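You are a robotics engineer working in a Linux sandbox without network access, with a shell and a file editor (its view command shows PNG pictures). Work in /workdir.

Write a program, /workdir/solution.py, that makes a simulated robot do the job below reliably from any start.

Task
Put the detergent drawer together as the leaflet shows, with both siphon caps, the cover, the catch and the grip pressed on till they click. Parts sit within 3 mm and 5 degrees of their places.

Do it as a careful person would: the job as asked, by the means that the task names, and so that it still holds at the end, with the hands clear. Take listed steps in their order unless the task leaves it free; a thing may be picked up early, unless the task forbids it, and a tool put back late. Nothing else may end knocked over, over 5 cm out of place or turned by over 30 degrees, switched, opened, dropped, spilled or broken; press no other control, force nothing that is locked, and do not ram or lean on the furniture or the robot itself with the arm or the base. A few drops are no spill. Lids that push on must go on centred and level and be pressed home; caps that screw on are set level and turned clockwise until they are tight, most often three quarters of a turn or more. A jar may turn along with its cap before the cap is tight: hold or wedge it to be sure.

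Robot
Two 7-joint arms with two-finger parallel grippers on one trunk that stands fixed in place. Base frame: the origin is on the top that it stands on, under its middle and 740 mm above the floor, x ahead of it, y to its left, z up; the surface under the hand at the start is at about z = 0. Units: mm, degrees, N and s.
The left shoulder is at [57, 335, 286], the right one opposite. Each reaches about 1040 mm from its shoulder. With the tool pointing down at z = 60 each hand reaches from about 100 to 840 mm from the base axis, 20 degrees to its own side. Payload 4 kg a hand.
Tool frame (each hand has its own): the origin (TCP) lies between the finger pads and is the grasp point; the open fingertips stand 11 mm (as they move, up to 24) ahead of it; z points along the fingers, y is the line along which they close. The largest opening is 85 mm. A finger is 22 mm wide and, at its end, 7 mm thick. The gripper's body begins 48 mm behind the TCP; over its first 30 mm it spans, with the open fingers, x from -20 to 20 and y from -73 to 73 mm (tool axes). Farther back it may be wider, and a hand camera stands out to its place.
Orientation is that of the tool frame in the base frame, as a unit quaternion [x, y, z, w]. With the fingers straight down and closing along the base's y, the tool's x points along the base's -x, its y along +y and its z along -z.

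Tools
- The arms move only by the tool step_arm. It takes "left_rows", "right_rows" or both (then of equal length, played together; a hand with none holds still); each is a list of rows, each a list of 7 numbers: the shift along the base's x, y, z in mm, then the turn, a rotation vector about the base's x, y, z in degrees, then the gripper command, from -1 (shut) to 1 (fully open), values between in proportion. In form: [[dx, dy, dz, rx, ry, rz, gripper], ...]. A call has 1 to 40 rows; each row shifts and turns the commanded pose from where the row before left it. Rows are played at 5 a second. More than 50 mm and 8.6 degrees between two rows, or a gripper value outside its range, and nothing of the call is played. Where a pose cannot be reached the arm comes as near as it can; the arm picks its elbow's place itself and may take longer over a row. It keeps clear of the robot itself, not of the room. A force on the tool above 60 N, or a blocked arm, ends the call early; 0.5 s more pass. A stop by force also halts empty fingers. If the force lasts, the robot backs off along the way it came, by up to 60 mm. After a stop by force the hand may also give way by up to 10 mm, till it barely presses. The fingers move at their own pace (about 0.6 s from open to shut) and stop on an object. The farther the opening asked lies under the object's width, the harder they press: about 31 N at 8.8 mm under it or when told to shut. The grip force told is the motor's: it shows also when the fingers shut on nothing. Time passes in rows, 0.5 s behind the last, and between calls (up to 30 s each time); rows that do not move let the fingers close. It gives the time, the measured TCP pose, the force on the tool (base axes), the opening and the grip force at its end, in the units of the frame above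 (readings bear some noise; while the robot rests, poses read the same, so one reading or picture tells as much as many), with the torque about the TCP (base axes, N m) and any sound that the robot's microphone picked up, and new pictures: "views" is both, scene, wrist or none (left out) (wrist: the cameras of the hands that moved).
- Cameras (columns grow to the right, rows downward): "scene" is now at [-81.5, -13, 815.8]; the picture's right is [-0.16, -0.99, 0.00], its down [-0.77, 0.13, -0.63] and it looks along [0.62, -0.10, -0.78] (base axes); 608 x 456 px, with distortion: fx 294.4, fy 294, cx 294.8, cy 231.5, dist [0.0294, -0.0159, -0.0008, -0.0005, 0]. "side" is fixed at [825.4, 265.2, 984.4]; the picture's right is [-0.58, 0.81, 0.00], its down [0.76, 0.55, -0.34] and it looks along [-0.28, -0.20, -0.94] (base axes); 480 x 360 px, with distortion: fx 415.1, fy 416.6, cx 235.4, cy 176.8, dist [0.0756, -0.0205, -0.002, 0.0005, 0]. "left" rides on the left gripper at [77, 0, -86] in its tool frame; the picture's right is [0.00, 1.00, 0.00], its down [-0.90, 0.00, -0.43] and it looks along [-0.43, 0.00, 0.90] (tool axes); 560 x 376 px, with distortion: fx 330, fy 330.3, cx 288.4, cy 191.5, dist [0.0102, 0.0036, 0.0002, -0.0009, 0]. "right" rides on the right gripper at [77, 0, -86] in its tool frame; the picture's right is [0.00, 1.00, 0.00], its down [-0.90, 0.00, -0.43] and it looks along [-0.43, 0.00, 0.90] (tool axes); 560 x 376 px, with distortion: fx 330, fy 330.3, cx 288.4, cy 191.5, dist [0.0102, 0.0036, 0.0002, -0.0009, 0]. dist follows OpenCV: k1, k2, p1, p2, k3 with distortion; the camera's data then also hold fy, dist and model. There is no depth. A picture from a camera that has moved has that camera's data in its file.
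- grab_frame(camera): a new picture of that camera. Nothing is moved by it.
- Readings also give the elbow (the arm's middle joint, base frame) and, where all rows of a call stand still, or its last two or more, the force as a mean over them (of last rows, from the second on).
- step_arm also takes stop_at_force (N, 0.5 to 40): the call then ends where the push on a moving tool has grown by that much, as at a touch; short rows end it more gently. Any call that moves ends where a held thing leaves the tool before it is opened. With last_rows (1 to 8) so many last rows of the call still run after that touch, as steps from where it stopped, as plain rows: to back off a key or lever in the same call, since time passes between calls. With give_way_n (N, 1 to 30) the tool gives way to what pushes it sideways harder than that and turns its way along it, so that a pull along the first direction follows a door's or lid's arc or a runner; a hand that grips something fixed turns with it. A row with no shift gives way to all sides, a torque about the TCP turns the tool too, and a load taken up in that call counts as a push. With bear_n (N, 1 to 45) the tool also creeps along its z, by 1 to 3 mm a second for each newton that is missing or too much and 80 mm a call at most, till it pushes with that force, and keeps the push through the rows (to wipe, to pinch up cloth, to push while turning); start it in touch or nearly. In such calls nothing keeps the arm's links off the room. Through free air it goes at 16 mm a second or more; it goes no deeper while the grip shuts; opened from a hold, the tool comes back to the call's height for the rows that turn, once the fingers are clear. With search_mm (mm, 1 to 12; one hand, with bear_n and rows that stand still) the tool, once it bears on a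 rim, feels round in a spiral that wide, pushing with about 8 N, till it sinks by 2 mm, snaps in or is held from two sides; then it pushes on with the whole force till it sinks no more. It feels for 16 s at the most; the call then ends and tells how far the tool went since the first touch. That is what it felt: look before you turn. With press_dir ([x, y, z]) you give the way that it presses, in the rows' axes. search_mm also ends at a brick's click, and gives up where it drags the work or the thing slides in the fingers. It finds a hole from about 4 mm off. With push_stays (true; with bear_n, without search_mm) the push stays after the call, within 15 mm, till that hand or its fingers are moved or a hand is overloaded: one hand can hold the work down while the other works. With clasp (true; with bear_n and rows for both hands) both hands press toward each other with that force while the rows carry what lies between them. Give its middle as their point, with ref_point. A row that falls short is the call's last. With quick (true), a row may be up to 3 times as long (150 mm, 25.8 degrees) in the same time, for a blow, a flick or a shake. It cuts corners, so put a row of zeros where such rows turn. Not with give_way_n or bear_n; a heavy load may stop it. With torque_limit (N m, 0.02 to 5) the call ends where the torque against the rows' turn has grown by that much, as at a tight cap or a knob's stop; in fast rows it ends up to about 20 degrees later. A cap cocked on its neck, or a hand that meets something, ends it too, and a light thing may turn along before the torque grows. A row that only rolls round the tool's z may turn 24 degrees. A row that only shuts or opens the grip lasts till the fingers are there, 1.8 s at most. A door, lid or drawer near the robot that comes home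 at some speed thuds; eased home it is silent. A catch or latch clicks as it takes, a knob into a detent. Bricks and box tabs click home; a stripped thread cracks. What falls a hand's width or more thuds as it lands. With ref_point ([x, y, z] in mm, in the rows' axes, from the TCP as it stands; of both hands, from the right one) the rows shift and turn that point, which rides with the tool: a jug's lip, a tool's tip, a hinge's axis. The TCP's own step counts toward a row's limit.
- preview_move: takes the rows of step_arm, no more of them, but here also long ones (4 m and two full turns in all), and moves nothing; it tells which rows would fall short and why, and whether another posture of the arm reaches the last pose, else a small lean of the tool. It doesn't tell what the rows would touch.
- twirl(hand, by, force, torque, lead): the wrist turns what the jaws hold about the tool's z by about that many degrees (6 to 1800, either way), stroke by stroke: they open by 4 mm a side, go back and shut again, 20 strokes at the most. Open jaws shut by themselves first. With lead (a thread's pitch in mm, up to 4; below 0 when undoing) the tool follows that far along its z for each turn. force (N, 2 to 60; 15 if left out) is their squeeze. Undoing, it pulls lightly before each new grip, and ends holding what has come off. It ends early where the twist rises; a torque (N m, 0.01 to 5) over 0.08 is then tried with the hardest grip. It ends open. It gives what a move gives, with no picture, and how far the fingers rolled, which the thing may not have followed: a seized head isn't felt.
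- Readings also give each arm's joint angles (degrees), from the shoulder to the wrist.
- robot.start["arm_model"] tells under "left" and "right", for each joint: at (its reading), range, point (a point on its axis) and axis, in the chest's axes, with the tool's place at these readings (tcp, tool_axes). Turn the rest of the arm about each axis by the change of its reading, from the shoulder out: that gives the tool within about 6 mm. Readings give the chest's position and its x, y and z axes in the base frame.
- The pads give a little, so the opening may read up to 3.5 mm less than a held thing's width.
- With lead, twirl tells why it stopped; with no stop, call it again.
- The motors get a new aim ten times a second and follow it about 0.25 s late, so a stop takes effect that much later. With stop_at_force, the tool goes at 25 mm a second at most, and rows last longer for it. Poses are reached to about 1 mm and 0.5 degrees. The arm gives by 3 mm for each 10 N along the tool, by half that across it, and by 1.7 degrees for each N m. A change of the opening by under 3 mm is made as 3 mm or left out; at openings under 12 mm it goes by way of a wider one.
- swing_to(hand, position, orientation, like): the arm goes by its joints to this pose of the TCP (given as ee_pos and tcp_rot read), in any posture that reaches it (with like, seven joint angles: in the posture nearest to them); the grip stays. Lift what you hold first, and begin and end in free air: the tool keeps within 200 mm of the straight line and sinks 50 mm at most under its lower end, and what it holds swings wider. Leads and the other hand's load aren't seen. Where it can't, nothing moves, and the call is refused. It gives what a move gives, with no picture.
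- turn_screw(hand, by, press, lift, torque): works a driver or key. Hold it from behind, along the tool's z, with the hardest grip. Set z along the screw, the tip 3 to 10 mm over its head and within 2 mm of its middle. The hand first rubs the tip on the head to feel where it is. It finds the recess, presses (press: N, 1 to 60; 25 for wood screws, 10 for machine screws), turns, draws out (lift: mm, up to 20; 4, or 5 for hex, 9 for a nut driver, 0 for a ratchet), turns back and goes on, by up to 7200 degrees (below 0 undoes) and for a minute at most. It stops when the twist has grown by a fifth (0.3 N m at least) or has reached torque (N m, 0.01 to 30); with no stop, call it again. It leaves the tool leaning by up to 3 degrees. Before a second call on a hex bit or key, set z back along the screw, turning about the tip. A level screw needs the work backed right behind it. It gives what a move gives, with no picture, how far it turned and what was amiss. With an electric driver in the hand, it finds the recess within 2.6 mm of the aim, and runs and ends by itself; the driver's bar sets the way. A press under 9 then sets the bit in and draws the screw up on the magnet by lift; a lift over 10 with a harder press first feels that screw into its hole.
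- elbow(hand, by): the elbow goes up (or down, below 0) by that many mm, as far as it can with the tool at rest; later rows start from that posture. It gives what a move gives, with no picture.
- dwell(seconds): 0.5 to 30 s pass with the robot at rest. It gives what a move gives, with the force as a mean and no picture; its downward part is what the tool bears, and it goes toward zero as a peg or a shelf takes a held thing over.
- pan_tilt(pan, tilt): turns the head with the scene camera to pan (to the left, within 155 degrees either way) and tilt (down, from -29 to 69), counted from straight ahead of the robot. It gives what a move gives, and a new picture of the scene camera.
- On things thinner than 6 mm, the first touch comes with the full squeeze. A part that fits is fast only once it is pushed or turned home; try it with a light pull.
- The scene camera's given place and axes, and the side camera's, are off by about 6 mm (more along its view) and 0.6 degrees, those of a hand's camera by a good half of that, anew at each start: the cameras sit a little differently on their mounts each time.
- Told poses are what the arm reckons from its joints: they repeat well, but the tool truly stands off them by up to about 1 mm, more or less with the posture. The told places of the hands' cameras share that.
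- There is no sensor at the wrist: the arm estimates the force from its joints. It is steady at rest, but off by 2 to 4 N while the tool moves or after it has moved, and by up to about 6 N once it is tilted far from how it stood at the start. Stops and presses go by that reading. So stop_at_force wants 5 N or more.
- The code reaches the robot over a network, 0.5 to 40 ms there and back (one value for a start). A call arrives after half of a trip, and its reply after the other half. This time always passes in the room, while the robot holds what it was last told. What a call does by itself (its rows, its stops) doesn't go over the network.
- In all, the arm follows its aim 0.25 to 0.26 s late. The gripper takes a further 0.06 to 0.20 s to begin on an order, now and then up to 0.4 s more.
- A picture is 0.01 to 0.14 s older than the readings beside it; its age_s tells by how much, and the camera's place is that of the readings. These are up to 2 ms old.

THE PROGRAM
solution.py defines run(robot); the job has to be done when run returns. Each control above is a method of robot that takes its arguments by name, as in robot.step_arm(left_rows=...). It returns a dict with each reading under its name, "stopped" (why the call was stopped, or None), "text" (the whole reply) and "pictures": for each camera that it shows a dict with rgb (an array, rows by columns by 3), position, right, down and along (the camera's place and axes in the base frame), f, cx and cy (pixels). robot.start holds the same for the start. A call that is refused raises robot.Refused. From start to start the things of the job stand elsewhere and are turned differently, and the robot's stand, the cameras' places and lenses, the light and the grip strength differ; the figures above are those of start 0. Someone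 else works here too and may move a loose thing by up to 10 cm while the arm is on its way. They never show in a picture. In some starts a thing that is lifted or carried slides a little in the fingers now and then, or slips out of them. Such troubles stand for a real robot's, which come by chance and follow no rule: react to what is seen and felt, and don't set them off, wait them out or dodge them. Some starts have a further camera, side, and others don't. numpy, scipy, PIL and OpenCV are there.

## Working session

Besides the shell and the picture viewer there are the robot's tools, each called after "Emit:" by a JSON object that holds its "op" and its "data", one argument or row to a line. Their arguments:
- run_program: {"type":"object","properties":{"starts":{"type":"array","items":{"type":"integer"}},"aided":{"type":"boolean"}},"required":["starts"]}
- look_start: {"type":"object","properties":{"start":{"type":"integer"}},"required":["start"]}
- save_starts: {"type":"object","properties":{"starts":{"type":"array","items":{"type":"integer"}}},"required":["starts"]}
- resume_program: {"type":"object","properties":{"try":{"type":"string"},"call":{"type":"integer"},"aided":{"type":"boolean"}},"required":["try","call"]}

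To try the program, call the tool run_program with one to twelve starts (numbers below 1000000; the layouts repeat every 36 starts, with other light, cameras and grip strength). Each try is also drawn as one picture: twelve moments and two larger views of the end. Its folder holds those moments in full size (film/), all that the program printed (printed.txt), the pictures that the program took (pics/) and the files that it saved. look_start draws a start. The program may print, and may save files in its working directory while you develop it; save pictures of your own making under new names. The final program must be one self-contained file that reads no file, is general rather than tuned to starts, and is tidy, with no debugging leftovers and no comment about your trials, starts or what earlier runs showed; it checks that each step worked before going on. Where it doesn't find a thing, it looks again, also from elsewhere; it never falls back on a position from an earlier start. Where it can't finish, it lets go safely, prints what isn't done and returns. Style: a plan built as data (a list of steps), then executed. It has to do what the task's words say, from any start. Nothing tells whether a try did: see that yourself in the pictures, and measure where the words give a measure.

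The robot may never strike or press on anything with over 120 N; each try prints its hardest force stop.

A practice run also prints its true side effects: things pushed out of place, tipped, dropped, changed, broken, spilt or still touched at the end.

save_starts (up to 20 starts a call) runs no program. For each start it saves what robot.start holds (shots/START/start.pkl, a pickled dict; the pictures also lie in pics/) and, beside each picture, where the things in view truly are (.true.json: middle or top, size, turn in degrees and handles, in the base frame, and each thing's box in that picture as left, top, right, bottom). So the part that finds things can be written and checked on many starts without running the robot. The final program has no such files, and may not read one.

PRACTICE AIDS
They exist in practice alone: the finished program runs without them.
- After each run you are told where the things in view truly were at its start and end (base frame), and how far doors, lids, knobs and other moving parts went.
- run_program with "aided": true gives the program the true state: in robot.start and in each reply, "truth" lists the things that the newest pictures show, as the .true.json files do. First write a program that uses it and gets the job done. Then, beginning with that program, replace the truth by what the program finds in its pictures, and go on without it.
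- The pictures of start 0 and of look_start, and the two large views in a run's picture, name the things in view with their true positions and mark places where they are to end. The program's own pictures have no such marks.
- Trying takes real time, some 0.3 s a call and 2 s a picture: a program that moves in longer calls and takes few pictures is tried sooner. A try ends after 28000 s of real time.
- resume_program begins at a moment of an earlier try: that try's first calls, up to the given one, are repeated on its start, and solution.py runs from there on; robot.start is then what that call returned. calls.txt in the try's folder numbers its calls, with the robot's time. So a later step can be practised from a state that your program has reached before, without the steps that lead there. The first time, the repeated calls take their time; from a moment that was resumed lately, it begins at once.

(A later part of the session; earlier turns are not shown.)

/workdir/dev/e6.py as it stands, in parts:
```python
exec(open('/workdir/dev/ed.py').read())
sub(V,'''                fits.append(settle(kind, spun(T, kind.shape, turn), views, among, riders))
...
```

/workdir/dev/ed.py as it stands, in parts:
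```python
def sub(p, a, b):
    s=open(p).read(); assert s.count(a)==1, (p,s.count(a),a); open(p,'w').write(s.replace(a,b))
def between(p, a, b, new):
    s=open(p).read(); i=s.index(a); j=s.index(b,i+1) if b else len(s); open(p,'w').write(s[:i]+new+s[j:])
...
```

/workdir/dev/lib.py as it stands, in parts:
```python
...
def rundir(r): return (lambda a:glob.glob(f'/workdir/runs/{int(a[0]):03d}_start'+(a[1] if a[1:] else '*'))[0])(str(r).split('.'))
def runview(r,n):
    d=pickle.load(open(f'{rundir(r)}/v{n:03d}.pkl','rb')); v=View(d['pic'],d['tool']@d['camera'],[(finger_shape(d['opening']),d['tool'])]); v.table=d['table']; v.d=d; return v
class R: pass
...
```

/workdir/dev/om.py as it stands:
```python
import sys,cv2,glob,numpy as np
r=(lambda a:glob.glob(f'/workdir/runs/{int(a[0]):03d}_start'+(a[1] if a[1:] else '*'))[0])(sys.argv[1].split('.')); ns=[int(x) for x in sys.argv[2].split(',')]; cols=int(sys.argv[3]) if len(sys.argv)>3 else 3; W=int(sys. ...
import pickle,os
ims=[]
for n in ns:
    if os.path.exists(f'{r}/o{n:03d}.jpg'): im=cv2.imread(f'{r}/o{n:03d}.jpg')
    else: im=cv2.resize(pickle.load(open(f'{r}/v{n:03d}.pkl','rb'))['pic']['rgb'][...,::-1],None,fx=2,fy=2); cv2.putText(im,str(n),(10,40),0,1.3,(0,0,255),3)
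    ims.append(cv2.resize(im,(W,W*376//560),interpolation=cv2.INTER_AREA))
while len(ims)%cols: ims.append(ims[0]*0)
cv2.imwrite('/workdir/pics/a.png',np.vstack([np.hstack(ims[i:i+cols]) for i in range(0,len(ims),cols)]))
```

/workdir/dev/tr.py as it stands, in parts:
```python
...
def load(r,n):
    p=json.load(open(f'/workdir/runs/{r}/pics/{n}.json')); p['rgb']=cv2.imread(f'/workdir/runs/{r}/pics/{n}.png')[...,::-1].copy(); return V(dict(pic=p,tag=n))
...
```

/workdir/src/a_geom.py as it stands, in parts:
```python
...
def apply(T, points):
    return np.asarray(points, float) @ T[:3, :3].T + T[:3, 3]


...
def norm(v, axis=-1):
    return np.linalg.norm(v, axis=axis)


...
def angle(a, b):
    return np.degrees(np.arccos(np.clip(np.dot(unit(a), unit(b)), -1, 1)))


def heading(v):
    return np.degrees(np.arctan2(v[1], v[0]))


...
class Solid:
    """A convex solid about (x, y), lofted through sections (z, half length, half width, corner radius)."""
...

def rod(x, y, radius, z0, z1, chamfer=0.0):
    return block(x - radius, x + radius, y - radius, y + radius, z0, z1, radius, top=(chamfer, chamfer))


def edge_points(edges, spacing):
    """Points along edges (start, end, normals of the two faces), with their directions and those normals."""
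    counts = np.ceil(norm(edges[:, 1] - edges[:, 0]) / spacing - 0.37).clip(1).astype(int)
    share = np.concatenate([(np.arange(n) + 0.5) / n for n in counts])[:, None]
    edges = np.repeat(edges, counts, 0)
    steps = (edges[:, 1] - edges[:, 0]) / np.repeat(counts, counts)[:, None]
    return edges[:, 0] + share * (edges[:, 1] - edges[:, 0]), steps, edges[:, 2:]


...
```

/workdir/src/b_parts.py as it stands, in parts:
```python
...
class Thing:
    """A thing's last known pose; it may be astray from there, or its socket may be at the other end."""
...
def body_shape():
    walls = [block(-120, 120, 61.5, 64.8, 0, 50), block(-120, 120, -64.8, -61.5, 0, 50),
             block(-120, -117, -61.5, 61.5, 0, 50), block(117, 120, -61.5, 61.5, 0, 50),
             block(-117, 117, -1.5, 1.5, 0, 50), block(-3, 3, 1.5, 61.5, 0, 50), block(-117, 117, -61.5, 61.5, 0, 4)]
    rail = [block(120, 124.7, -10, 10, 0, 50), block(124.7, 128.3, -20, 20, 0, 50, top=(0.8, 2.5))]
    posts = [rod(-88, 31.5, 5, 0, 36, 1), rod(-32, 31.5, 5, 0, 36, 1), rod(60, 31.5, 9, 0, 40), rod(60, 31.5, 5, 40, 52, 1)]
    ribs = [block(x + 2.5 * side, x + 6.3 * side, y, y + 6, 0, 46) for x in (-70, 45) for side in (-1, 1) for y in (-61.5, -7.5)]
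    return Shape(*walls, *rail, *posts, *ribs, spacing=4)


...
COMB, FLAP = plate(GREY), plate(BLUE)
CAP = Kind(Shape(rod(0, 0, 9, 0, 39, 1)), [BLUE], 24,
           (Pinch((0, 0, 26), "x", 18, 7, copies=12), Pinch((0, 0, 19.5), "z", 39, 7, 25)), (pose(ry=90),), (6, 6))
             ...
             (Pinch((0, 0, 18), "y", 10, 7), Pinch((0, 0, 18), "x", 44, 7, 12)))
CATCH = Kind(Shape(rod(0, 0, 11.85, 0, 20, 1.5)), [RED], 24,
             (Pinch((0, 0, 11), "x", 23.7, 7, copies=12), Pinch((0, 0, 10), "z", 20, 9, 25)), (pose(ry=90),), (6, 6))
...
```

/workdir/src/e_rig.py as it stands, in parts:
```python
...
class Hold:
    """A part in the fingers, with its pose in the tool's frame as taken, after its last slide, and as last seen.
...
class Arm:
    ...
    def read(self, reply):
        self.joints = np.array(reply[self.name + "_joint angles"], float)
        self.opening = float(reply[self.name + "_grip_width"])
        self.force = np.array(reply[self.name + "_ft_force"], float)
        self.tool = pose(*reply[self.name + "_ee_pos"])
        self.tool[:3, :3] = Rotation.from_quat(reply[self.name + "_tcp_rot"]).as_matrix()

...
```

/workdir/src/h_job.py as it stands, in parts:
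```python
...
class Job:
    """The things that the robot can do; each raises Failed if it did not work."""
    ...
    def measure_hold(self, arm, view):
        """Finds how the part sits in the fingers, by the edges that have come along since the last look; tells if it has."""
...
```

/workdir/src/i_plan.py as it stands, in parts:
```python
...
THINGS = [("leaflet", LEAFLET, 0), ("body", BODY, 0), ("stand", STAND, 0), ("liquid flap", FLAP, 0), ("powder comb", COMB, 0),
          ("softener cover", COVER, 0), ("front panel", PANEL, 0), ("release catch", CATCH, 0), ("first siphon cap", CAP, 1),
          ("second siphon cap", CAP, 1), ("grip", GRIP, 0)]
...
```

```bash
cd /workdir && cat src/c_kin.py dev/dbg.py dev/lib.py dev/ed.py dev/lg.sh dev/t15.py build.py
```

```text
# ---------------------------------------------------------------- arm kinematics

def about_z(degrees):
    c, s = np.cos(np.radians(degrees)), np.sin(np.radians(degrees))
    return np.array([[c, -s, 0], [s, c, 0], [0, 0, 1]])


def about_y(degrees):
    c, s = np.cos(np.radians(degrees)), np.sin(np.radians(degrees))
    return np.array([[c, 0, s], [0, 1, 0], [-s, 0, c]])


class Chain:
    """The joints of one arm: shoulder (three), elbow, wrist (three)."""

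    def __init__(self, model, chest):
        self.limits = np.array(model["range"], float)
        self.axes = unit(model["axis"]) @ chest[:3, :3].T
        self.points = apply(chest, model["point"])
        self.tool = pose(*model["tcp"])
        self.tool[:3, :3] = Rotation.from_matrix(np.array(model["tool_axes"]).T).as_matrix()
        self.tool = chest @ self.tool
        self.tool, self.points, self.axes = self.forward(-np.array(model["at"]))
        self.signs = np.sign(self.axes[np.arange(7), [2, 1, 2, 1, 2, 1, 2]])
        self.shoulder = np.r_[self.points[0, :2], self.points[1, 2]]
        self.upper, self.fore, self.hand = np.diff(np.r_[self.points[1::2, 2], self.tool[2, 3]])

    def forward(self, joints):
        """The tool's pose, and a point on each joint's axis with its direction."""
        R, t, points, axes = np.eye(3), np.zeros(3), [], []
        for axis, point, q in zip(self.axes, self.points, np.radians(joints)):
            points.append(R @ point + t)
            axes.append(R @ axis)
            R = R @ cv2.Rodrigues(axis * q)[0]
            t = points[-1] - R @ point
        T = np.eye(4)
        T[:3, :3], T[:3, 3] = R, t
        return T @ self.tool, np.array(points), np.array(axes)

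    def follow(self, joints, goal, rounds=3, keep=None):
        """The joints that reach goal with the least motion from these; joint number keep stays."""
        joints = np.array(joints, float)
        for _ in range(rounds):
            T, points, axes = self.forward(joints)
            J = np.hstack([np.cross(axes, T[:3, 3] - points) / 300, axes]).T
            if keep is not None:
                J[:, keep] = 0
            error = np.r_[(goal[:3, 3] - T[:3, 3]) / 300, cv2.Rodrigues(goal[:3, :3] @ T[:3, :3].T)[0].ravel()]
            joints += np.degrees(J.T @ np.linalg.solve(J @ J.T + 1e-4 * np.eye(6), error))
        return joints

    def posture(self, goal, swivel):
        """Nearly the joints that reach goal with the elbow up and the upper arm rolled by swivel, or None."""
        reach = goal[:3, 3] - self.hand * goal[:3, 2] - self.shoulder
        bend = (reach @ reach - self.upper ** 2 - self.fore ** 2) / (2 * self.upper * self.fore)
        if abs(bend) >= 1:
            return None
        bend = np.degrees(np.arccos(bend))
        v = about_z(swivel) @ ([0, 0, self.upper] + about_y(bend)[:, 2] * self.fore)
        ahead = reach[:2] @ reach[:2] - v[1] ** 2
        if ahead < 100:
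            return None
        first = wrap(heading(reach) - heading((np.sqrt(ahead), v[1])))
        second = heading((reach[2], np.sqrt(ahead))) - heading((v[2], v[0]))
        R = (about_z(first) @ about_y(second) @ about_z(swivel) @ about_y(bend)).T @ goal[:3, :3] @ self.tool[:3, :3].T
        side = 1 if R[0, 2] > -0.5 * np.hypot(R[0, 2], R[1, 2]) else -1
        wrist = heading(side * R[:2, 2]), side * angle(R[:, 2], (0, 0, 1)), heading(side * R[2, :2] * (-1, 1))
        return np.r_[first, second, swivel, bend, wrist] * self.signs

    def brought(self, joints, position):
        """The joints that bring the tool to position while the wrist stays as it is."""
        joints, used = np.array(joints, float), [0, 1, 3]
        for _ in range(12):
            T, points, axes = self.forward(joints)
            error = position - T[:3, 3]
            if norm(error) < 1:
                break
            J = np.cross(axes, T[:3, 3] - points)[used].T
            joints[used] += np.degrees(J.T @ np.linalg.solve(J @ J.T + 900 * np.eye(3), error * min(1, 80 / norm(error))))
        return joints

    def lifted(self, joints, by):
        return self.brought(joints, self.forward(joints)[0][:3, 3] + (0, 0, by))

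    def slack(self, joints):
        """How far the joints are from their nearest limit, or from a stretched elbow."""
        return min((joints - self.limits[:, 0]).min(), (self.limits[:, 1] - joints).min(), joints[3] - 12)

    def ease(self, joints):
        """The slack for straight moves of the tool, which also need a bent wrist."""
        return min(self.slack(joints), abs(joints[5]) - 6)


import pickle, time, traceback
np.set_printoptions(precision=2, suppress=True, linewidth=220)
_D = dict(calls=0, pics=0, clock=0, n=0, views=[])
def note(*a):
    with open('log.txt', 'a') as f:
        print(f"[{_D['calls']} {_D['clock']:.0f}s]", *[round(float(x), 2) if isinstance(x, (float, np.floating)) else x for x in a], file=f)
def trace(tool, reply):
    _D['calls'] += 1; _D['clock'] = reply['clock']
    st = reply['stopped']
    if reply.get('heard') or (st and 'changed by as much' not in str(st)): note('  >>', tool, st, reply.get('heard'))
def record(view, arm):
    view.number = _D['pics']; _D['pics'] += 1
    if view.number > 1: _D['calls'] += 1
    pickle.dump(dict(pic=view.lens, camera=arm.camera, table=arm.table, opening=arm.opening, arm=arm.name, tool=arm.tool, truth=_D.get('truth'), taken=arm.hold and arm.hold.taken, held=arm.hold and arm.hold.settled, load=arm.hold and arm.hold.thing.name), open(f'v{view.number:03d}.pkl', 'wb'))
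    if arm.hold and _D.get('truth'):
        th = arm.hold.thing; c = apply(arm.tool @ arm.hold.taken, th.kind.shape.middle)
        t = min(_D['truth'], key=lambda t: norm(np.subtract(t.get('centre', (9e3, 0, 0)), c)))
        note('   TRUE', view.number, t['name'], 'tool', (np.array(t['centre']) - c) @ arm.tool[:3, :3], 'world', np.array(t['centre']) - c, 'tilt', t['tilt'], round(angle((arm.tool @ arm.hold.taken)[:3, 2], (0, 0, 1))), 'down', -arm.tool[2, :3])
class Spy:
    def __init__(self, robot): self._r = robot
    def __getattr__(self, n): return getattr(self._r, n)
    def grab_frame(self, **k):
        r = self._r.grab_frame(**k); t = r.get('truth'); _D['truth'] = t['things'] if isinstance(t, dict) else t; return r
def overlay(views, items, room=None):
    for view in views:
        f = 2; im = cv2.resize(np.asarray(view.lens['rgb'])[..., ::-1], None, fx=f, fy=f, interpolation=cv2.INTER_CUBIC)
        for sh, T in items:
            idx = sh.seen_from(apply(inverse(T), view.eye))
            if len(idx):
                for u, v in ((view.pixels(apply(T, sh.points[idx])) + .5) * f - .5).clip(-100, 5000): cv2.circle(im, (int(u * 16), int(v * 16)), 14, (0, 255, 255), -1, cv2.LINE_AA, 4)
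        cv2.putText(im, str(view.number), (10, 40), 0, 1.3, (0, 0, 255), 3)
        cv2.imwrite(f'o{view.number:03d}.jpg', im, [1, 88])
    note('  (view', *[v.number for v in views], ')')
    if room is not None: pickle.dump((room.from_clutter.astype('f2'), [(t.name, t.pose) for t in room.things], room.walls), open('room.pkl', 'wb'))
_run = run
def run(robot):
    t = time.process_time()
    try: _run(Spy(robot))
    except Exception: note(traceback.format_exc()); raise
    finally: note('END cpu', time.process_time() - t, 'pics', _D['pics'])
import glob,pickle,json,time,sys
for _f in sorted(glob.glob('/workdir/src/*.py')): exec(compile(open(_f).read(),_f,'exec'))
np.set_printoptions(precision=2,suppress=True,linewidth=200)
def draw(view,items,f=2,crop=True,m=25):
    im=cv2.resize(np.asarray(view.lens['rgb'])[...,::-1],None,fx=f,fy=f,interpolation=cv2.INTER_CUBIC); al=[]
    for sh,T in items:
        idx=sh.seen_from(apply(inverse(T),view.eye)); uv=(view.pixels(apply(T,sh.points[idx]))+.5)*f-.5; al.append(uv)
        for u,v in uv.clip(-100,5000): cv2.circle(im,(int(u*16),int(v*16)),12,(0,255,255),-1,cv2.LINE_AA,4)
    if crop and al:
        uv=np.vstack(al); a=np.maximum(uv.min(0)-m,0).astype(int); b=np.maximum(uv.max(0)+m,a+5).astype(int); im=im[a[1]:b[1],a[0]:b[0]]
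    return im
def tile(ims,W=1800):
    rows=[];cur=[];w=0
    for im in ims:
        if not im.size: continue
        if w+im.shape[1]>W and cur: rows.append(cur);cur=[];w=0
        cur.append(im[:,:W]);w+=cur[-1].shape[1]
    rows.append(cur); out=[]
    for r in rows:
        H=max(i.shape[0] for i in r); R=np.zeros((H,W,3),'u1'); x=0
        for i in r: R[:i.shape[0],x:x+i.shape[1]]=i; x+=i.shape[1]
        out.append(R)
    return np.vstack(out)
NAMES={'detergent drawer body':(BODY,4),'drawer front panel':(PANEL,-4),'drawer grip':(GRIP,0),'liquid flap':(FLAP,0),'powder comb':(COMB,0),'release catch':(CATCH,0),'siphon cap':(CAP,0),'slotted drying stand':(STAND,0),'softener cover':(COVER,0),'detergent drawer leaflet':(LEAFLET,0)}
def true_pose(t):
    k,dx=NAMES[t['name']]; T=pose(*t['centre'],rz=t['yaw'])
    if k is CAP: return k,T@pose(ry=90)@pose(z=-19.5)
    return k,T@pose(-dx,0,-t['size'][2]/2)
def truth(s):
    th={}
    for f in sorted(glob.glob(f'/workdir/shots/{s}/pics/*.true.json')):
        for t in json.load(open(f))['things']:
            if t['name'] in NAMES: th[(t['name'],tuple(t['centre']))]=(t['name'],*true_pose(t))
    return list(th.values())
def start(s): return pickle.load(open(f'/workdir/shots/{s}/start.pkl','rb'))
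STARTS=[i for i in range(36) if i!=26]
GRID=np.stack(np.meshgrid(np.arange(150,800,10),np.arange(-150,350,10),[0]),-1).reshape(-1,3).astype(float)
def handview(pic,M,w,table=None):
    v=View(pic,M,[(finger_shape(w),camera_pose(pic)@inverse(NOMINAL_CAMERA))]); v.table=commonest_tint(v,GRID) if table is None else table; return v
def loadpic(r,n):
    p=json.load(open(f'/workdir/runs/{r}/pics/{n}.json')); p['rgb']=cv2.imread(f'/workdir/runs/{r}/pics/{n}.png')[...,::-1].copy(); return p
def note(*a): print(*a)
def record(*a): pass
def overlay(*a): pass
def trace(*a): pass
def rundir(r): return (lambda a:glob.glob(f'/workdir/runs/{int(a[0]):03d}_start'+(a[1] if a[1:] else '*'))[0])(str(r).split('.'))
def runview(r,n):
    d=pickle.load(open(f'{rundir(r)}/v{n:03d}.pkl','rb')); v=View(d['pic'],d['tool']@d['camera'],[(finger_shape(d['opening']),d['tool'])]); v.table=d['table']; v.d=d; return v
class R: pass
def runjob(r):
    o=R(); d=rundir(r); s=int(d.split('start')[1]); o.start=start(s%36); o.start['pictures']={c:loadpic(d.split('/')[-1],'000_'+c) for c in('left','right','scene')}; return Job(o),s
def sub(p, a, b):
    s=open(p).read(); assert s.count(a)==1, (p,s.count(a),a); open(p,'w').write(s.replace(a,b))
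def between(p, a, b, new):
    s=open(p).read(); i=s.index(a); j=s.index(b,i+1) if b else len(s); open(p,'w').write(s[:i]+new+s[j:])
A,B,C,V,E,F,G,H,I=['/workdir/src/'+n+'.py' for n in 'a_geom b_parts c_kin d_vision e_rig f_room g_planner h_job i_plan'.split()]
#!/bin/bash
# usage: lg.sh RUN [brief]
for d in /workdir/runs/$(printf %03d ${1%%.*})_start$( [[ $1 == *.* ]] && echo ${1#*.} || echo '*'); do echo "== $(basename $d)"
if [ "$2" = all ]; then cut -c1-220 $d/log.txt
elif [ "$2" = mid ]; then grep -v "(view\|detect" $d/log.txt | cut -c1-200
else grep -A12 Traceback $d/log.txt | cut -c1-200; grep "TROUBLE\|searched\|borne\|refused\|no way\|>>\|END" $d/log.txt | grep -v "None snap\|it sank and" | cut -c1-200; echo "snaps: $(grep -c 'snap' $d/log.txt) moves: $(grep -c MOVE $d/log.txt)"; fi; done
exec(open('/workdir/dev/lib.py').read())
def loadroom(r):
    job,s=runjob(r); fc,th,walls=pickle.load(open(rundir(r)+'/room.pkl','rb')); K={n:k for n,k,_ in THINGS}
    job.room.from_clutter=fc.astype(float); job.room.walls=walls
    for n,T in th:
        if n in K: job.things[n]=Thing(n,K[n],T); job.room.things.append(job.things[n])
    return job
if __name__=='__main__':
  for r in sys.argv[1:]:
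    job=loadroom(r)
    for arm in job.rig.arms: arm.joints=job.room.parked(arm); arm.tool=arm.chain.forward(arm.joints)[0]
    for _,name,seat in PLAN[1:-1]:
        thing=job.things[name]
        while thing not in job.seats:
            t=time.time()
            move=Planner(job.room,thing,job.things[seat.on],seat,job.arm,[]).next_move(); arm=move.arm; t1=time.time()-t
            if arm is not job.arm:
                w=job.way(job.arm,job.room.parked(job.arm)); assert w; job.arm.joints=job.room.parked(job.arm); job.arm=arm
            arm.opening=arm.asked=min(move.width+SPREAD,85)
            w0=job.way(arm,move.take.back)
            arm.joints=move.take.up; arm.opening=move.width; arm.asked=0; tk=inverse(move.grasp); arm.hold=Hold(thing,move.width,0,tk,tk,tk)
            w=job.way(arm,move.leave.up)
            P=np.array([arm.chain.forward(q)[0][:3,3] for q in [arm.joints]+(w or [])])
            print(name,arm.name,move.seated,'legs',w0 and len(w0),w and len(w),'zmax',P[:,2].max().round(),'ends',P[0].round(),P[-1].round(),'len',norm(np.diff(P,axis=0)).sum().round(),'dq',abs(move.leave.up-arm.joints).max().round(),round(t1,1),round(time.time()-t-t1,1))
            arm.hold=None; arm.joints=move.leave.back; thing.pose=move.target; arm.opening=arm.asked=move.width+8
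            if move.seated: job.seats[thing]=seat
import glob,sys,re
s=''.join(open(f).read() for f in sorted(glob.glob('/workdir/src/*.py')))
if 'final' in sys.argv: s=''.join(l for l in s.splitlines(True) if not l.rstrip().endswith('#DBG'))
else:
    s+=open('/workdir/dev/dbg.py').read()
    for f in sys.argv[1:]: s+=open(f).read()
open('/workdir/solution.py','w').write(s); compile(s,'solution','exec'); print(len(s.splitlines()),'lines')
```

```bash
cd /workdir && cp -r src bak/src_06 && cat > /tmp/e1.py <<'EOF'
exec(open('/workdir/dev/ed.py').read())
between(A,"def rod(","def edge_points(",'''def rod(x, y, radius, z0, z1, chamfer=(0, 0)):
    """An upright cylinder; the chamfer at its top is (inset, height)."""
    rings = [(z0, radius), (z1 - chamfer[1], radius)] + [(z1, radius - chamfer[0])] * any(chamfer)
    return Solid(x, y, [(z, r, r, r) for z, r in rings])


''')
sub(B,"posts = [rod(-88, 31.5, 5, 0, 36, 1), rod(-32, 31.5, 5, 0, 36, 1), rod(60, 31.5, 9, 0, 40), rod(60, 31.5, 5, 40, 52, 1)]",
"posts = [rod(x, 31.5, 5, 0, height, (1, 1)) for x, height in ((-88, 36), (-32, 36), (60, 52))] + [rod(60, 31.5, 9, 0, 40)]")
sub(B,"rod(0, 0, 9, 0, 39, 1)","rod(0, 0, 9, 0, 39, (1.2, 2))")
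sub(B,"rod(0, 0, 11.85, 0, 20, 1.5)","rod(0, 0, 11.9, 0, 20, (1.45, 2.5))")
EOF
python /tmp/e1.py; cat dev/t24.py; dev/lg.sh 19.27 all | sed -n '/release catch/,$p' | grep -v detect | head -40; dev/lg.sh 19.21 all | grep -n "MOVE release" | head
```

```text
exec(open('/workdir/dev/lib.py').read())
ims=[]
for r,n in (('19.27',37),('19.27',38),('19.25',55),('19.21',51),('19.21',48)):
    v=runview(r,n); d=v.d; T=d['tool']@d['taken']; t=[t for t in d['truth'] if 'catch' in t['name']][0]
    ims+= [draw(v,[(CATCH.shape,T)],f=5,m=30)]
    uv=(v.pixels(apply(T,CATCH.shape.points[CATCH.shape.seen_from(apply(inverse(T),v.eye))]))+.5)*5-.5; a=(uv.min(0)-30).astype(int); b=(uv.max(0)+30).astype(int)
for r,n in (('19.21',41),('19.21',43),('19.21',46),('19.25',53),('19.25',58)):
    v=runview(r,n); t=[t for t in v.d['truth'] if 'catch' in t['name']][0]; print(t)
    c=v.pixels(np.array(t['centre'])).astype(int); ims.append(cv2.resize(np.asarray(v.lens['rgb'])[max(c[1]-35,0):c[1]+35,c[0]-35:c[0]+35,::-1],None,fx=5,fy=5,interpolation=cv2.INTER_CUBIC))
cv2.imwrite('pics/a.png',tile(ims,1900))
[21 41s]   (view 2 3 4 5 6 7 )
[21 41s] MOVE powder comb left 15 15 28 True [677.16 278.7    3.34]
[25 74s] sight powder comb 0.93 351 [ 1.26  0.1  -0.09] [-0.05 -0.11 -0.45]
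[25 74s]   (view 8 )
[29 79s] gripped 27.9 28 [-0.14 -0.52 -0.79] [1.4 0.9 0.7]
[33 82s]    TRUE 9 powder comb tool [ 0.76 -0.07 -1.36] world [-0.94 -0.54  1.12] tilt 0 0 down [ 0.26 -0.    0.97]
[37 87s]    TRUE 10 powder comb tool [ 0.8  -0.12 -1.47] world [-0.99 -0.61  1.22] tilt 0 0 down [ 0.26 -0.    0.97]
[37 87s] in hand 0.89 466 27.9 [ 0.01 -0.04  0.33] [-0.   -0.63  0.01]
[37 87s] measure body 0.93 1767 [1.08 0.59 0.24] [0.15 0.29 0.03]
[37 87s]   (view 10 )
[37 87s] off 1.04
[40 92s]    TRUE 11 powder comb tool [ 0.65  0.01 -1.57] world [-0.93 -0.43  1.35] tilt 1 1 down [ 0.25 -0.    0.97]
[40 92s] in hand 0.83 467 27.9 [-0.   -0.03  0.35] [-0.   -0.47  0.03]
[40 92s] measure body 0.94 1967 [ 0.25  0.01 -0.15] [ 0.01 -0.03  0.01]
[40 92s]   (view 11 )
[40 92s] off 0.59
[42 103s] pushed [ 0.26 -0.78 -0.76] [-0.6  0.   5.8] 0
[46 107s] measure body 0.93 2323 [-0.52 -0.85 -0.04] [-0.03 -0.02  0.22]
[46 107s]   (view 12 )
[46 107s] check 0.95 295 [ 0.1   0.52 -0.11] [ 0.09 -0.22 -0.05]
[46 107s]   (view 12 )
[46 107s] MOVE liquid flap left 8 7 28 True [573.91 229.17   3.64]
[50 114s] sight liquid flap 0.94 335 [ 1.38 -0.19 -0.09] [-0.04 -0.17 -0.3 ]
[50 114s]   (view 13 )
[54 120s] gripped 27.9 28 [ 0.31 -0.38 -0.4 ] [0.2 0.7 1. ]
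[58 123s]    TRUE 14 liquid flap tool [ 1.2   0.21 -1.47] world [-1.33 -0.41  1.3 ] tilt 0 0 down [ 0.13 -0.    0.99]
[62 128s]    TRUE 15 liquid flap tool [ 1.29  0.1  -0.98] world [-1.3  -0.51  0.81] tilt 0 1 down [ 0.12 -0.01  0.99]
[62 128s] in hand 0.87 421 27.9 [ 0.23 -0.03  0.48] [ 0.04 -0.66 -0.08]
[62 128s] measure body 0.93 2586 [-0.26  0.35 -0.13] [ 0.03 -0.02 -0.  ]
[62 128s]   (view 15 )
[62 128s] off 0.7
[65 132s]    TRUE 16 liquid flap tool [ 1.27  0.38 -1.78] world [-1.5  -0.3   1.61] tilt 0 1 down [ 0.12 -0.01  0.99]
[65 132s] in hand 0.95 423 27.9 [ 0.96 -0.06 -0.41] [ 0.1  -1.17 -0.08]
[65 132s] measure body 0.93 2852 [-0.07 -0.07  0.02] [ 0.01 -0.02  0.02]
[65 132s]   (view 16 )
[65 132s] off 0.34
[67 143s] pushed [ 0.99 -0.32 -0.13] [-4.2  1.9  8. ] 0
[71 148s] measure body 0.92 3551 [-0.19 -0.38  0.13] [ 0.02 -0.02  0.05]
[71 148s]   (view 17 )
[71 148s] check 0.76 281 [ 0.44  0.11 -0.18] [ 0.   -0.01 -0.2 ]
135:[230 462s] MOVE release catch right 7 7 23.7 True [390.57 180.87  40.39]
150:[253 495s] MOVE release catch right 0 0 23.7 True [390.57 180.87  40.39]
159:[264 512s] MOVE release catch right 30 60 23.7 False [550.  75.   0.]
168:[289 557s] MOVE release catch right 0 0 23.7 True [390.57 180.87  40.39]
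179:[307 584s] MOVE release catch right 0 10 24.0 False [400. 275.   0.]
183:[316 610s] MOVE release catch right 7 7 23.7 True [389.3  181.35  39.88]
```

```bash
cd /workdir && cat > dev/t26.py <<'EOF'
exec(open('/workdir/dev/lib.py').read())
K={n:k for n,k,_ in THINGS}
out=[]
def note(*a): out.append(a)
def replay(r,want):
    hold=None; res=[]
    for f in sorted(glob.glob(rundir(r)+'/v*.pkl')):
        n=int(f[-7:-4]); d=pickle.load(open(f,'rb'))
        if not d['load']: hold=None; continue
        if not any(w in d['load'] for w in want): continue
        v=runview(r,n); arm=R(); arm.tool=d['tool']; arm.opening=d['opening']
        if hold is None or not np.allclose(hold.taken,d['taken']):
            hold=Hold(Thing(d['load'],K[d['load']]),d['opening'],heading(-d['tool'][2,[2,0]]),d['taken'],d['taken'],d['taken'],v.image); continue
        arm.hold=hold; ok=Job.measure_hold(None,arm,v); o=out[-1]
        c=apply(arm.tool@hold.seen,hold.thing.kind.shape.middle)
        t=min(d['truth'],key=lambda t: norm(np.subtract(t.get('centre',(9e3,0,0)),c)))
        e=np.array(t['centre'])-c; dt=t['tilt']-angle((arm.tool@hold.seen)[:3,2],(0,0,1))
        res.append((r,n,d['load'],o[1],o[2],e,dt,o[4],o[5],hold.poor))
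    return res
if __name__=='__main__':
    want=sys.argv[1].split(','); al=[]
    for r in sys.argv[2:]:
        for x in replay(r,want):
            al.append(x)
            if x[3]<0.6 or norm(x[5])>3 or abs(x[6])>3 or x[9] or norm(x[8])>4: print(*x)
    E=np.array([x[5] for x in al]); print(len(al),'support',np.percentile([x[3] for x in al],[5,25,50]),'err med',np.median(E,0),'p90',np.percentile(abs(E),90,axis=0))
EOF
python dev/t26.py catch 19.{18,19,20,21,22,23,25,27,28,29} 18.{6..17} 2>&1 | cut -c1-200
```

```text
19.25 52 release catch 0.87 187 [-0.45 -1.38  4.07] 0.3520556010525553 [-2.13 -0.01  3.88] [ 0.01  0.25 -0.03] False
19.25 55 release catch 0.72 131 [-0.17 -0.88  1.44] 4.662527345552823 [0.25 0.01 1.92] [-0.01  0.02  0.01] False
19.25 56 release catch 0.9 157 [-3.08 -6.82  1.04] -0.6295049424738242 [-3.12 -0.02  7.8 ] [ 0.03 -4.46 -0.02] False
19.29 46 release catch 0.54 198 [1.28 0.73 4.29] 1.6433061820683526 [0.2  0.   0.45] [-0.01  0.01  0.  ] False
19.29 47 release catch 0.95 201 [1.51 1.85 2.1 ] -0.4851167650469348 [-1.64  0.01 -0.67] [-0.   -3.33  0.  ] False
19.29 48 release catch 0.99 201 [2.6  1.92 1.97] -1.320070536210061 [-1.81  0.02 -0.49] [-0.01 -3.62  0.  ] False
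18.6 50 release catch 0.9 245 [-2.37  0.15  3.07] -0.3048887526594304 [-0.37  0.02 -0.26] [-0.02 -0.29  0.  ] False
18.6 51 release catch 0.9 247 [-2.5  -1.15  2.81] -1.7672253278574341 [-0.69  0.05  0.16] [-0.04 -1.24  0.  ] False
18.6 52 release catch 0.88 248 [-1.22 -0.23  2.76] 0.41377444358602455 [-0.11  0.05 -0.6 ] [-0.01 -0.54  0.  ] False
18.9 50 release catch 0.99 221 [ 1.73 -0.9   2.37] -0.6060325553582534 [-0.18  0.02 -0.22] [-0.01 -0.59  0.  ] False
18.9 51 release catch 1.0 220 [0.75 1.98 2.56] -1.4761665702813556 [-0.78  0.01  0.47] [ 0.   -1.42 -0.  ] False
18.16 125 release catch 0.97 215 [ 0.6  -2.49  3.01] 0.5847983233460025 [-0.49  0.02 -0.62] [-0.01 -0.42 -0.  ] False
18.16 126 release catch 0.99 215 [ 0.68 -1.78  2.87] 0.6715660742458035 [-0.49 -0.03 -0.56] [ 0.01 -0.33 -0.  ] False
18.16 127 release catch 1.0 215 [ 1.13 -2.    3.08] 0.7706453987580584 [-0.48 -0.03 -0.57] [ 0.01 -0.35  0.  ] False
55 support [0.82 0.89 0.92] err med [0.02 0.14 1.94] p90 [1.45 1.85 2.84]
```

```bash
cd /workdir && python dev/t26.py cap 19.{18,19,20,21,22,23,24,25,27,28,29} 18.{6..17} 2>&1 | cut -c1-200
```

```text
19.19 27 second siphon cap 0.9 224 [0.14 0.53 0.67] 3.0805713189528916 [-0.12 -0.02  0.62] [ 0.   -3.09 -0.  ] False
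19.20 34 second siphon cap 0.89 187 [-0.44  4.44  1.21] -6.314133536949633 [-2.96  0.2   4.05] [-0.2   6.17  0.1 ] False
19.24 27 first siphon cap 0.71 207 [-0.4  -0.76 -3.47] 0.8210192129681415 [ 1.52  0.09 -3.58] [-0.03  0.09  0.01] False
19.24 28 first siphon cap 0.76 211 [ 0.19 -1.66 -3.87] 0.06967791169597803 [ 1.9   0.2  -4.04] [-0.04 -0.11  0.01] False
19.24 33 second siphon cap 0.97 196 [-1.34 -2.55 -2.79] -0.34343541380959963 [ 1.47  0.03 -3.19] [ 0.05 -1.15 -0.04] False
19.24 34 second siphon cap 0.89 202 [-1.96 -2.53 -3.16] 0.36339763073666065 [ 1.48  0.1  -3.26] [ 0.01 -0.99 -0.02] False
19.28 22 first siphon cap 0.85 198 [-0.47  0.6   0.18] -1.4294147829976591 [ 0.9   0.09 -0.21] [-0.09 -4.31  0.08] False
18.9 24 first siphon cap 0.89 260 [ 0.78  0.66 -3.1 ] -0.2388048599725554 [ 2.18 -0.03 -2.97] [0.06 1.2  0.09] False
18.9 35 second siphon cap 0.87 254 [ 0.89  1.18 -3.83] -0.36828017711817673 [ 1.89 -0.09 -3.01] [0.08 1.5  0.05] False
18.9 38 second siphon cap 0.86 235 [-0.04  1.54 -3.1 ] -0.7074379340525554 [ 1.53 -0.11 -3.58] [-0.12 -1.28 -0.02] False
18.10 37 second siphon cap 0.15 228 [-0.28  1.18  0.43] -0.07084249485146188 [-0.12  0.02 -0.18] [-0.01 -0.03 -0.01] False
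18.11 45 second siphon cap 0.91 161 [1.41 0.17 2.01] 3.0064302256087956 [-1.19  0.03  3.1 ] [-0.02 -3.    0.01] False
164 support [0.71 0.83 0.89] err med [0.15 0.06 0.1 ] p90 [0.97 1.07 1.67]
```

```bash
cd /workdir && dev/lg.sh 19.24 mid | sed -n '/MOVE front/,$p' | head -40; python - <<'EOF'
import pickle
d=pickle.load(open('/workdir/runs/019_start24/v050.pkl','rb'))
print([ (t['name'],t['centre'],t['yaw'],t['tilt'],t['size']) for t in d['truth']])
EOF
python dev/om.py 19.24 50 1 900
```

```text
[265 481s] MOVE front panel left 7 7 14 True [592.57  44.03   4.59]
[270 493s] sight front panel 0.98 920 [-0.55 -3.76  1.51] [0.01 0.13 0.03]
[274 499s] gripped 13.7 14 [ 0.21 -0.37  0.92] [0.  0.  0.4]
[278 502s]    TRUE 47 drawer front panel tool [ 5.23  0.42 17.99] world [  1.17  -2.61 -18.52] tilt 1 0 down [0.13 0.   0.99]
[283 510s]    TRUE 48 drawer front panel tool [ 2.66  0.28 19.32] world [  0.34  -0.14 -19.5 ] tilt 1 0 down [ 0.13 -0.    0.99]
[283 510s] in hand 0.36 786 8.0 [ 0.15 -0.17  0.48] [-0.06 -0.   -0.24]
[283 510s] measure body 0.93 1918 [0.71 2.83 0.03] [-0.08 -0.11  0.06]
[283 510s] off 3.02
[286 514s]    TRUE 49 drawer front panel tool [ 2.98  0.78 18.56] world [  1.    -0.43 -18.78] tilt 0 1 down [ 0.13 -0.01  0.99]
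[286 514s] in hand 0.83 656 8.0 [ 3.81  0.19 18.16] [ 0.06 -1.1   0.37]
[286 514s] measure body 0.94 1722 [-0.57  0.12 -0.33] [-0.03 -0.07 -0.02]
[286 514s] TROUBLE the front panel has slid in the fingers
[287 519s] MOVE front panel left 8 6 8.0 False [652.02 -46.51   0.  ]
[289 528s]   >> swing_to stopped (left hand): the held thing left the tool; the commanded pose is now the measured one None
[289 528s] TROUBLE the front panel has left the fingers
[292 532s] TROUBLE no grasp takes the front panel to its seat
[292 532s] TROUBLE no grasp takes the front panel to its seat
[292 532s] TROUBLE no grasp takes the front panel to its seat
[292 532s] TROUBLE no grasp takes the front panel to its seat
[292 532s] TROUBLE no grasp takes the front panel to its seat
[292 532s] TROUBLE no grasp takes the front panel to its seat
[293 542s] END cpu 110.33 pics 51
[('detergent drawer body', [510.0, 144.0, 26.0], -51.0, 0, [248.0, 130.0, 52.0]), ('liquid flap', [512.0, 92.0, 37.0], 129.0, 0, [4.0, 59.0, 66.0]), ('powder comb', [439.0, 181.0, 37.0], 129.0, 0, [4.0, 59.0, 66.0]), ('drawer front panel', [674.0, -42.0, 11.0], -32.0, 90, [22.0, 156.0, 80.0]), ('siphon cap', [476.0, 235.0, 24.0], 128.0, 0, [18.0, 18.0, 39.0]), ('siphon cap', [512.0, 192.0, 24.0], 55.0, 0, [18.0, 18.0, 39.0]), ('softener cover', [494.0, 214.0, 58.0], -51.0, 0, [118.0, 64.0, 26.0]), ('release catch', [570.0, 121.0, 50.0], -176.0, 0, [24.0, 24.0, 20.0]), ('drawer grip', [305.0, -115.0, 8.0], -80.0, 0, [20.0, 80.0, 16.0]), ('slotted drying stand', [727.0, 91.0, 9.0], 170.0, 0, [100.0, 80.0, 18.0]), ('detergent drawer leaflet', [522.0, -269.0, 133.0], 175.0, 0, [420.0, 193.0, 265.0]), ('medium bamboo cane', [865.0, 50.0, 17.0], -180.0, 90, [14.0, 14.0, 110.0]), ('thick bamboo cane', [909.0, 50.0, 19.0], -180.0, 90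, [17.0, 17.0, 110.0]), ('thin bamboo cane', [953.0, 50.0, 16.0], -180.0, 90, [11.0, 11.0, 110.0]), ('bee hotel roof', [945.0, -110.0, 16.0], 180.0, 0, [230.0, 148.0, 32.0]), ('cane rest', [975.0, 50.0, 7.0], 180.0, 0, [252.0, 55.0, 13.0])]
```

View /workdir/pics/a.png

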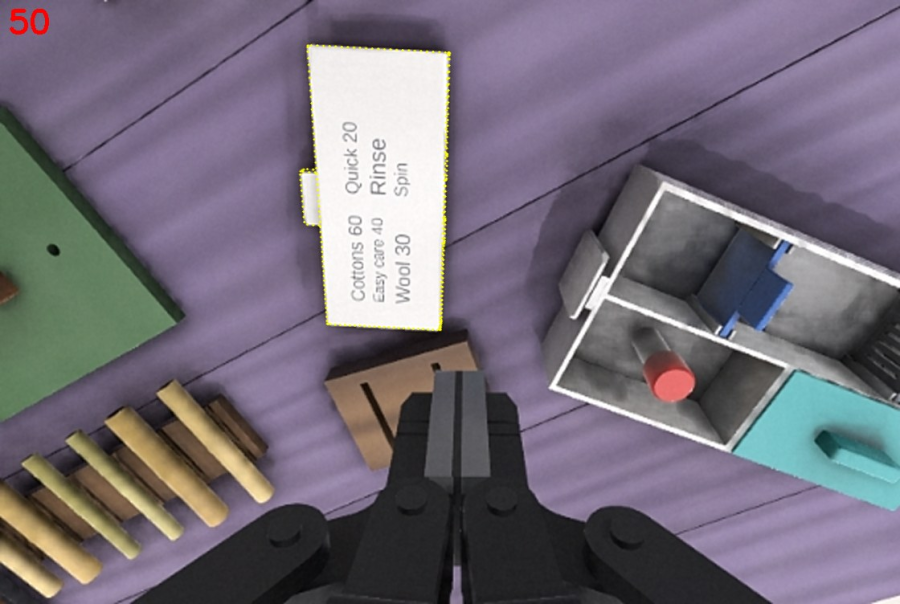

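```bash
cd /workdir && dev/lg.sh 19.25 mid | sed -n '/MOVE release/,$p' | grep -v TRUE | head -50; for r in 19.23 19.24 19.29; do dev/lg.sh $r all | grep -B4 -A6 "not where" | grep -v "(view" | cut -c1-170; done
```

```text
[262 521s] MOVE release catch left 8 7 23.7 True [572.77 119.64  39.51]
[268 538s] sight release catch 0.0 0 [0. 0. 0.] [0. 0. 0.]
[268 538s] TROUBLE the release catch is not where it was
[275 546s] MOVE release catch left 0 0 23.7 True [572.77 119.64  39.51]
[281 564s] sight release catch 0.82 162 [-1.32  0.73 -0.11] [-0.2  -0.15  0.  ]
[281 564s] hole 0.0
[285 570s] gripped 23.9 23.7 [ 0.53 -0.53 -0.65] [-0.3 -1.4 -2.2]
[290 577s]   >> swing_to stopped (left hand): the held thing left the tool; the commanded pose is now the measured one None
[290 577s] TROUBLE the release catch has left the fingers
[298 590s] sight release catch 0.82 216 [-0.13 -0.03 -0.04] [-0.18 -0.11  0.  ]
[298 590s] hole 0.63
[298 590s] MOVE release catch left 21 21 23.7 False [484.08  50.85  11.81]
[303 605s] sight release catch 0.83 157 [-0.39 -0.39 -0.  ] [-0.4  -0.26 -1.65]
[307 610s] gripped 23.9 23.7 [ 0.13 -0.37 -0.06] [ 1.5 -0.6 -0.7]
[316 631s] in hand 1.0 124 23.9 [-0.96 -0.06  2.46] [ 0.02 -0.62 -0.02]
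[319 636s] set down [ 0.27  0.13 -2.76] [-1.   1.1  0.4]
[321 640s] MOVE release catch left 33 60 23.7 True [572.77 119.64  39.51]
[327 660s] sight release catch 0.77 155 [-1.05 -0.25  0.02] [ 0.15 -0.23  2.19]
[331 665s] gripped 23.9 23.7 [-0.75  0.22 -0.28] [-1.8  1.7 -2.5]
[339 678s] in hand 0.87 158 23.7 [-2.36  0.    6.57] [-0.02 -5.92  0.03]
[339 678s] measure body 0.91 2646 [ 2.08  0.3  -0.  ] [ 0.07  0.03 -0.08]
[339 678s] off 7.48
[342 683s] in hand 0.96 158 23.7 [-2.34  0.02  6.6 ] [-0.03 -5.88  0.03]
[342 683s] measure body 0.88 2877 [-0.13 -0.47 -0.06] [-0.03 -0.02  0.06]
[342 683s] off 0.27
[344 688s] pushed [ 0.34 -0.24 11.53] [-2.5  2.5 -0.4] 3
[345 693s]   >> step_arm stopped in row 8 (left hand): the held thing left the tool; the commanded pose is now the measured one None
[345 693s] TROUBLE the release catch has left the fingers
[390 749s] TROUBLE the release catch is nowhere to be seen
[431 802s] TROUBLE the release catch is nowhere to be seen
[472 854s] TROUBLE the release catch is nowhere to be seen
[513 906s] TROUBLE the release catch is nowhere to be seen
[554 959s] TROUBLE the release catch is nowhere to be seen
[555 964s] END cpu 134.85 pics 127
[151 323s] set down [ 0.3  -0.15 -1.23] [-0.8  1.1  0.1]
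[153 326s] MOVE second siphon cap right 52 38 18 True [469.76 105.27   3.01]
[163 361s] sight second siphon cap 0.0 0 [0. 0. 0.] [0. 0. 0.]
[163 361s] TROUBLE the second siphon cap is not where it was
[165 362s] detect second siphon cap [(0.93, 79, array([ 573., -105.,    9.])), (0.85, 69, array([ 572., -102.,    9.])), (0.85, 69, array([ 572., -102.,    9.]))]
[172 373s] sight second siphon cap 0.95 269 [-0.51  0.17 -0.13] [-0.24 -0.07  0.57]
[172 373s] hole 0.44
[172 373s] MOVE second siphon cap right 0 0 18 False [590.66 -27.87   8.97]
[73 155s] check 0.82 253 [ 0.58  0.13 -0.09] [-0.14 -0.09  0.41]
[79 163s] sight first siphon cap 0.59 276 [2.91 2.07 0.15] [ 0.07 -0.1  -0.27]
[79 163s] TROUBLE the first siphon cap is not where it was
[81 164s] detect first siphon cap []
[86 172s] detect first siphon cap [(1.0, 64, array([716., -60.,   9.])), (1.0, 64, array([716., -60.,   9.])), (1.0, 64, array([716., -60.,   9.]))]
[90 178s] sight first siphon cap 0.62 277 [-1.84 -2.    0.21] [ 0.02 -0.04 -0.35]
[207 461s] pressed 18 [-0.37  0.35 -0.01] [-2.5  0.  15.6] 2
[208 463s] MOVE softener cover left 7 8 10 True [286.12 343.27  45.1 ]
[212 470s] sight softener cover 0.0 0 [0. 0. 0.] [0. 0. 0.]
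[212 470s] TROUBLE the softener cover is not where it was
[214 471s] detect softener cover [(0.85, 190, array([416., 259.,  13.]))]
[214 471s] MOVE softener cover left 8 8 10 True [286.12 343.27  45.1 ]
[218 476s] sight softener cover 0.83 822 [-0.45 -0.63  0.23] [ 0.06 -0.15 -0.18]
[222 481s] gripped 9.9 10 [-0.21 -0.28 -0.03] [0.6 0.7 2.9]
```

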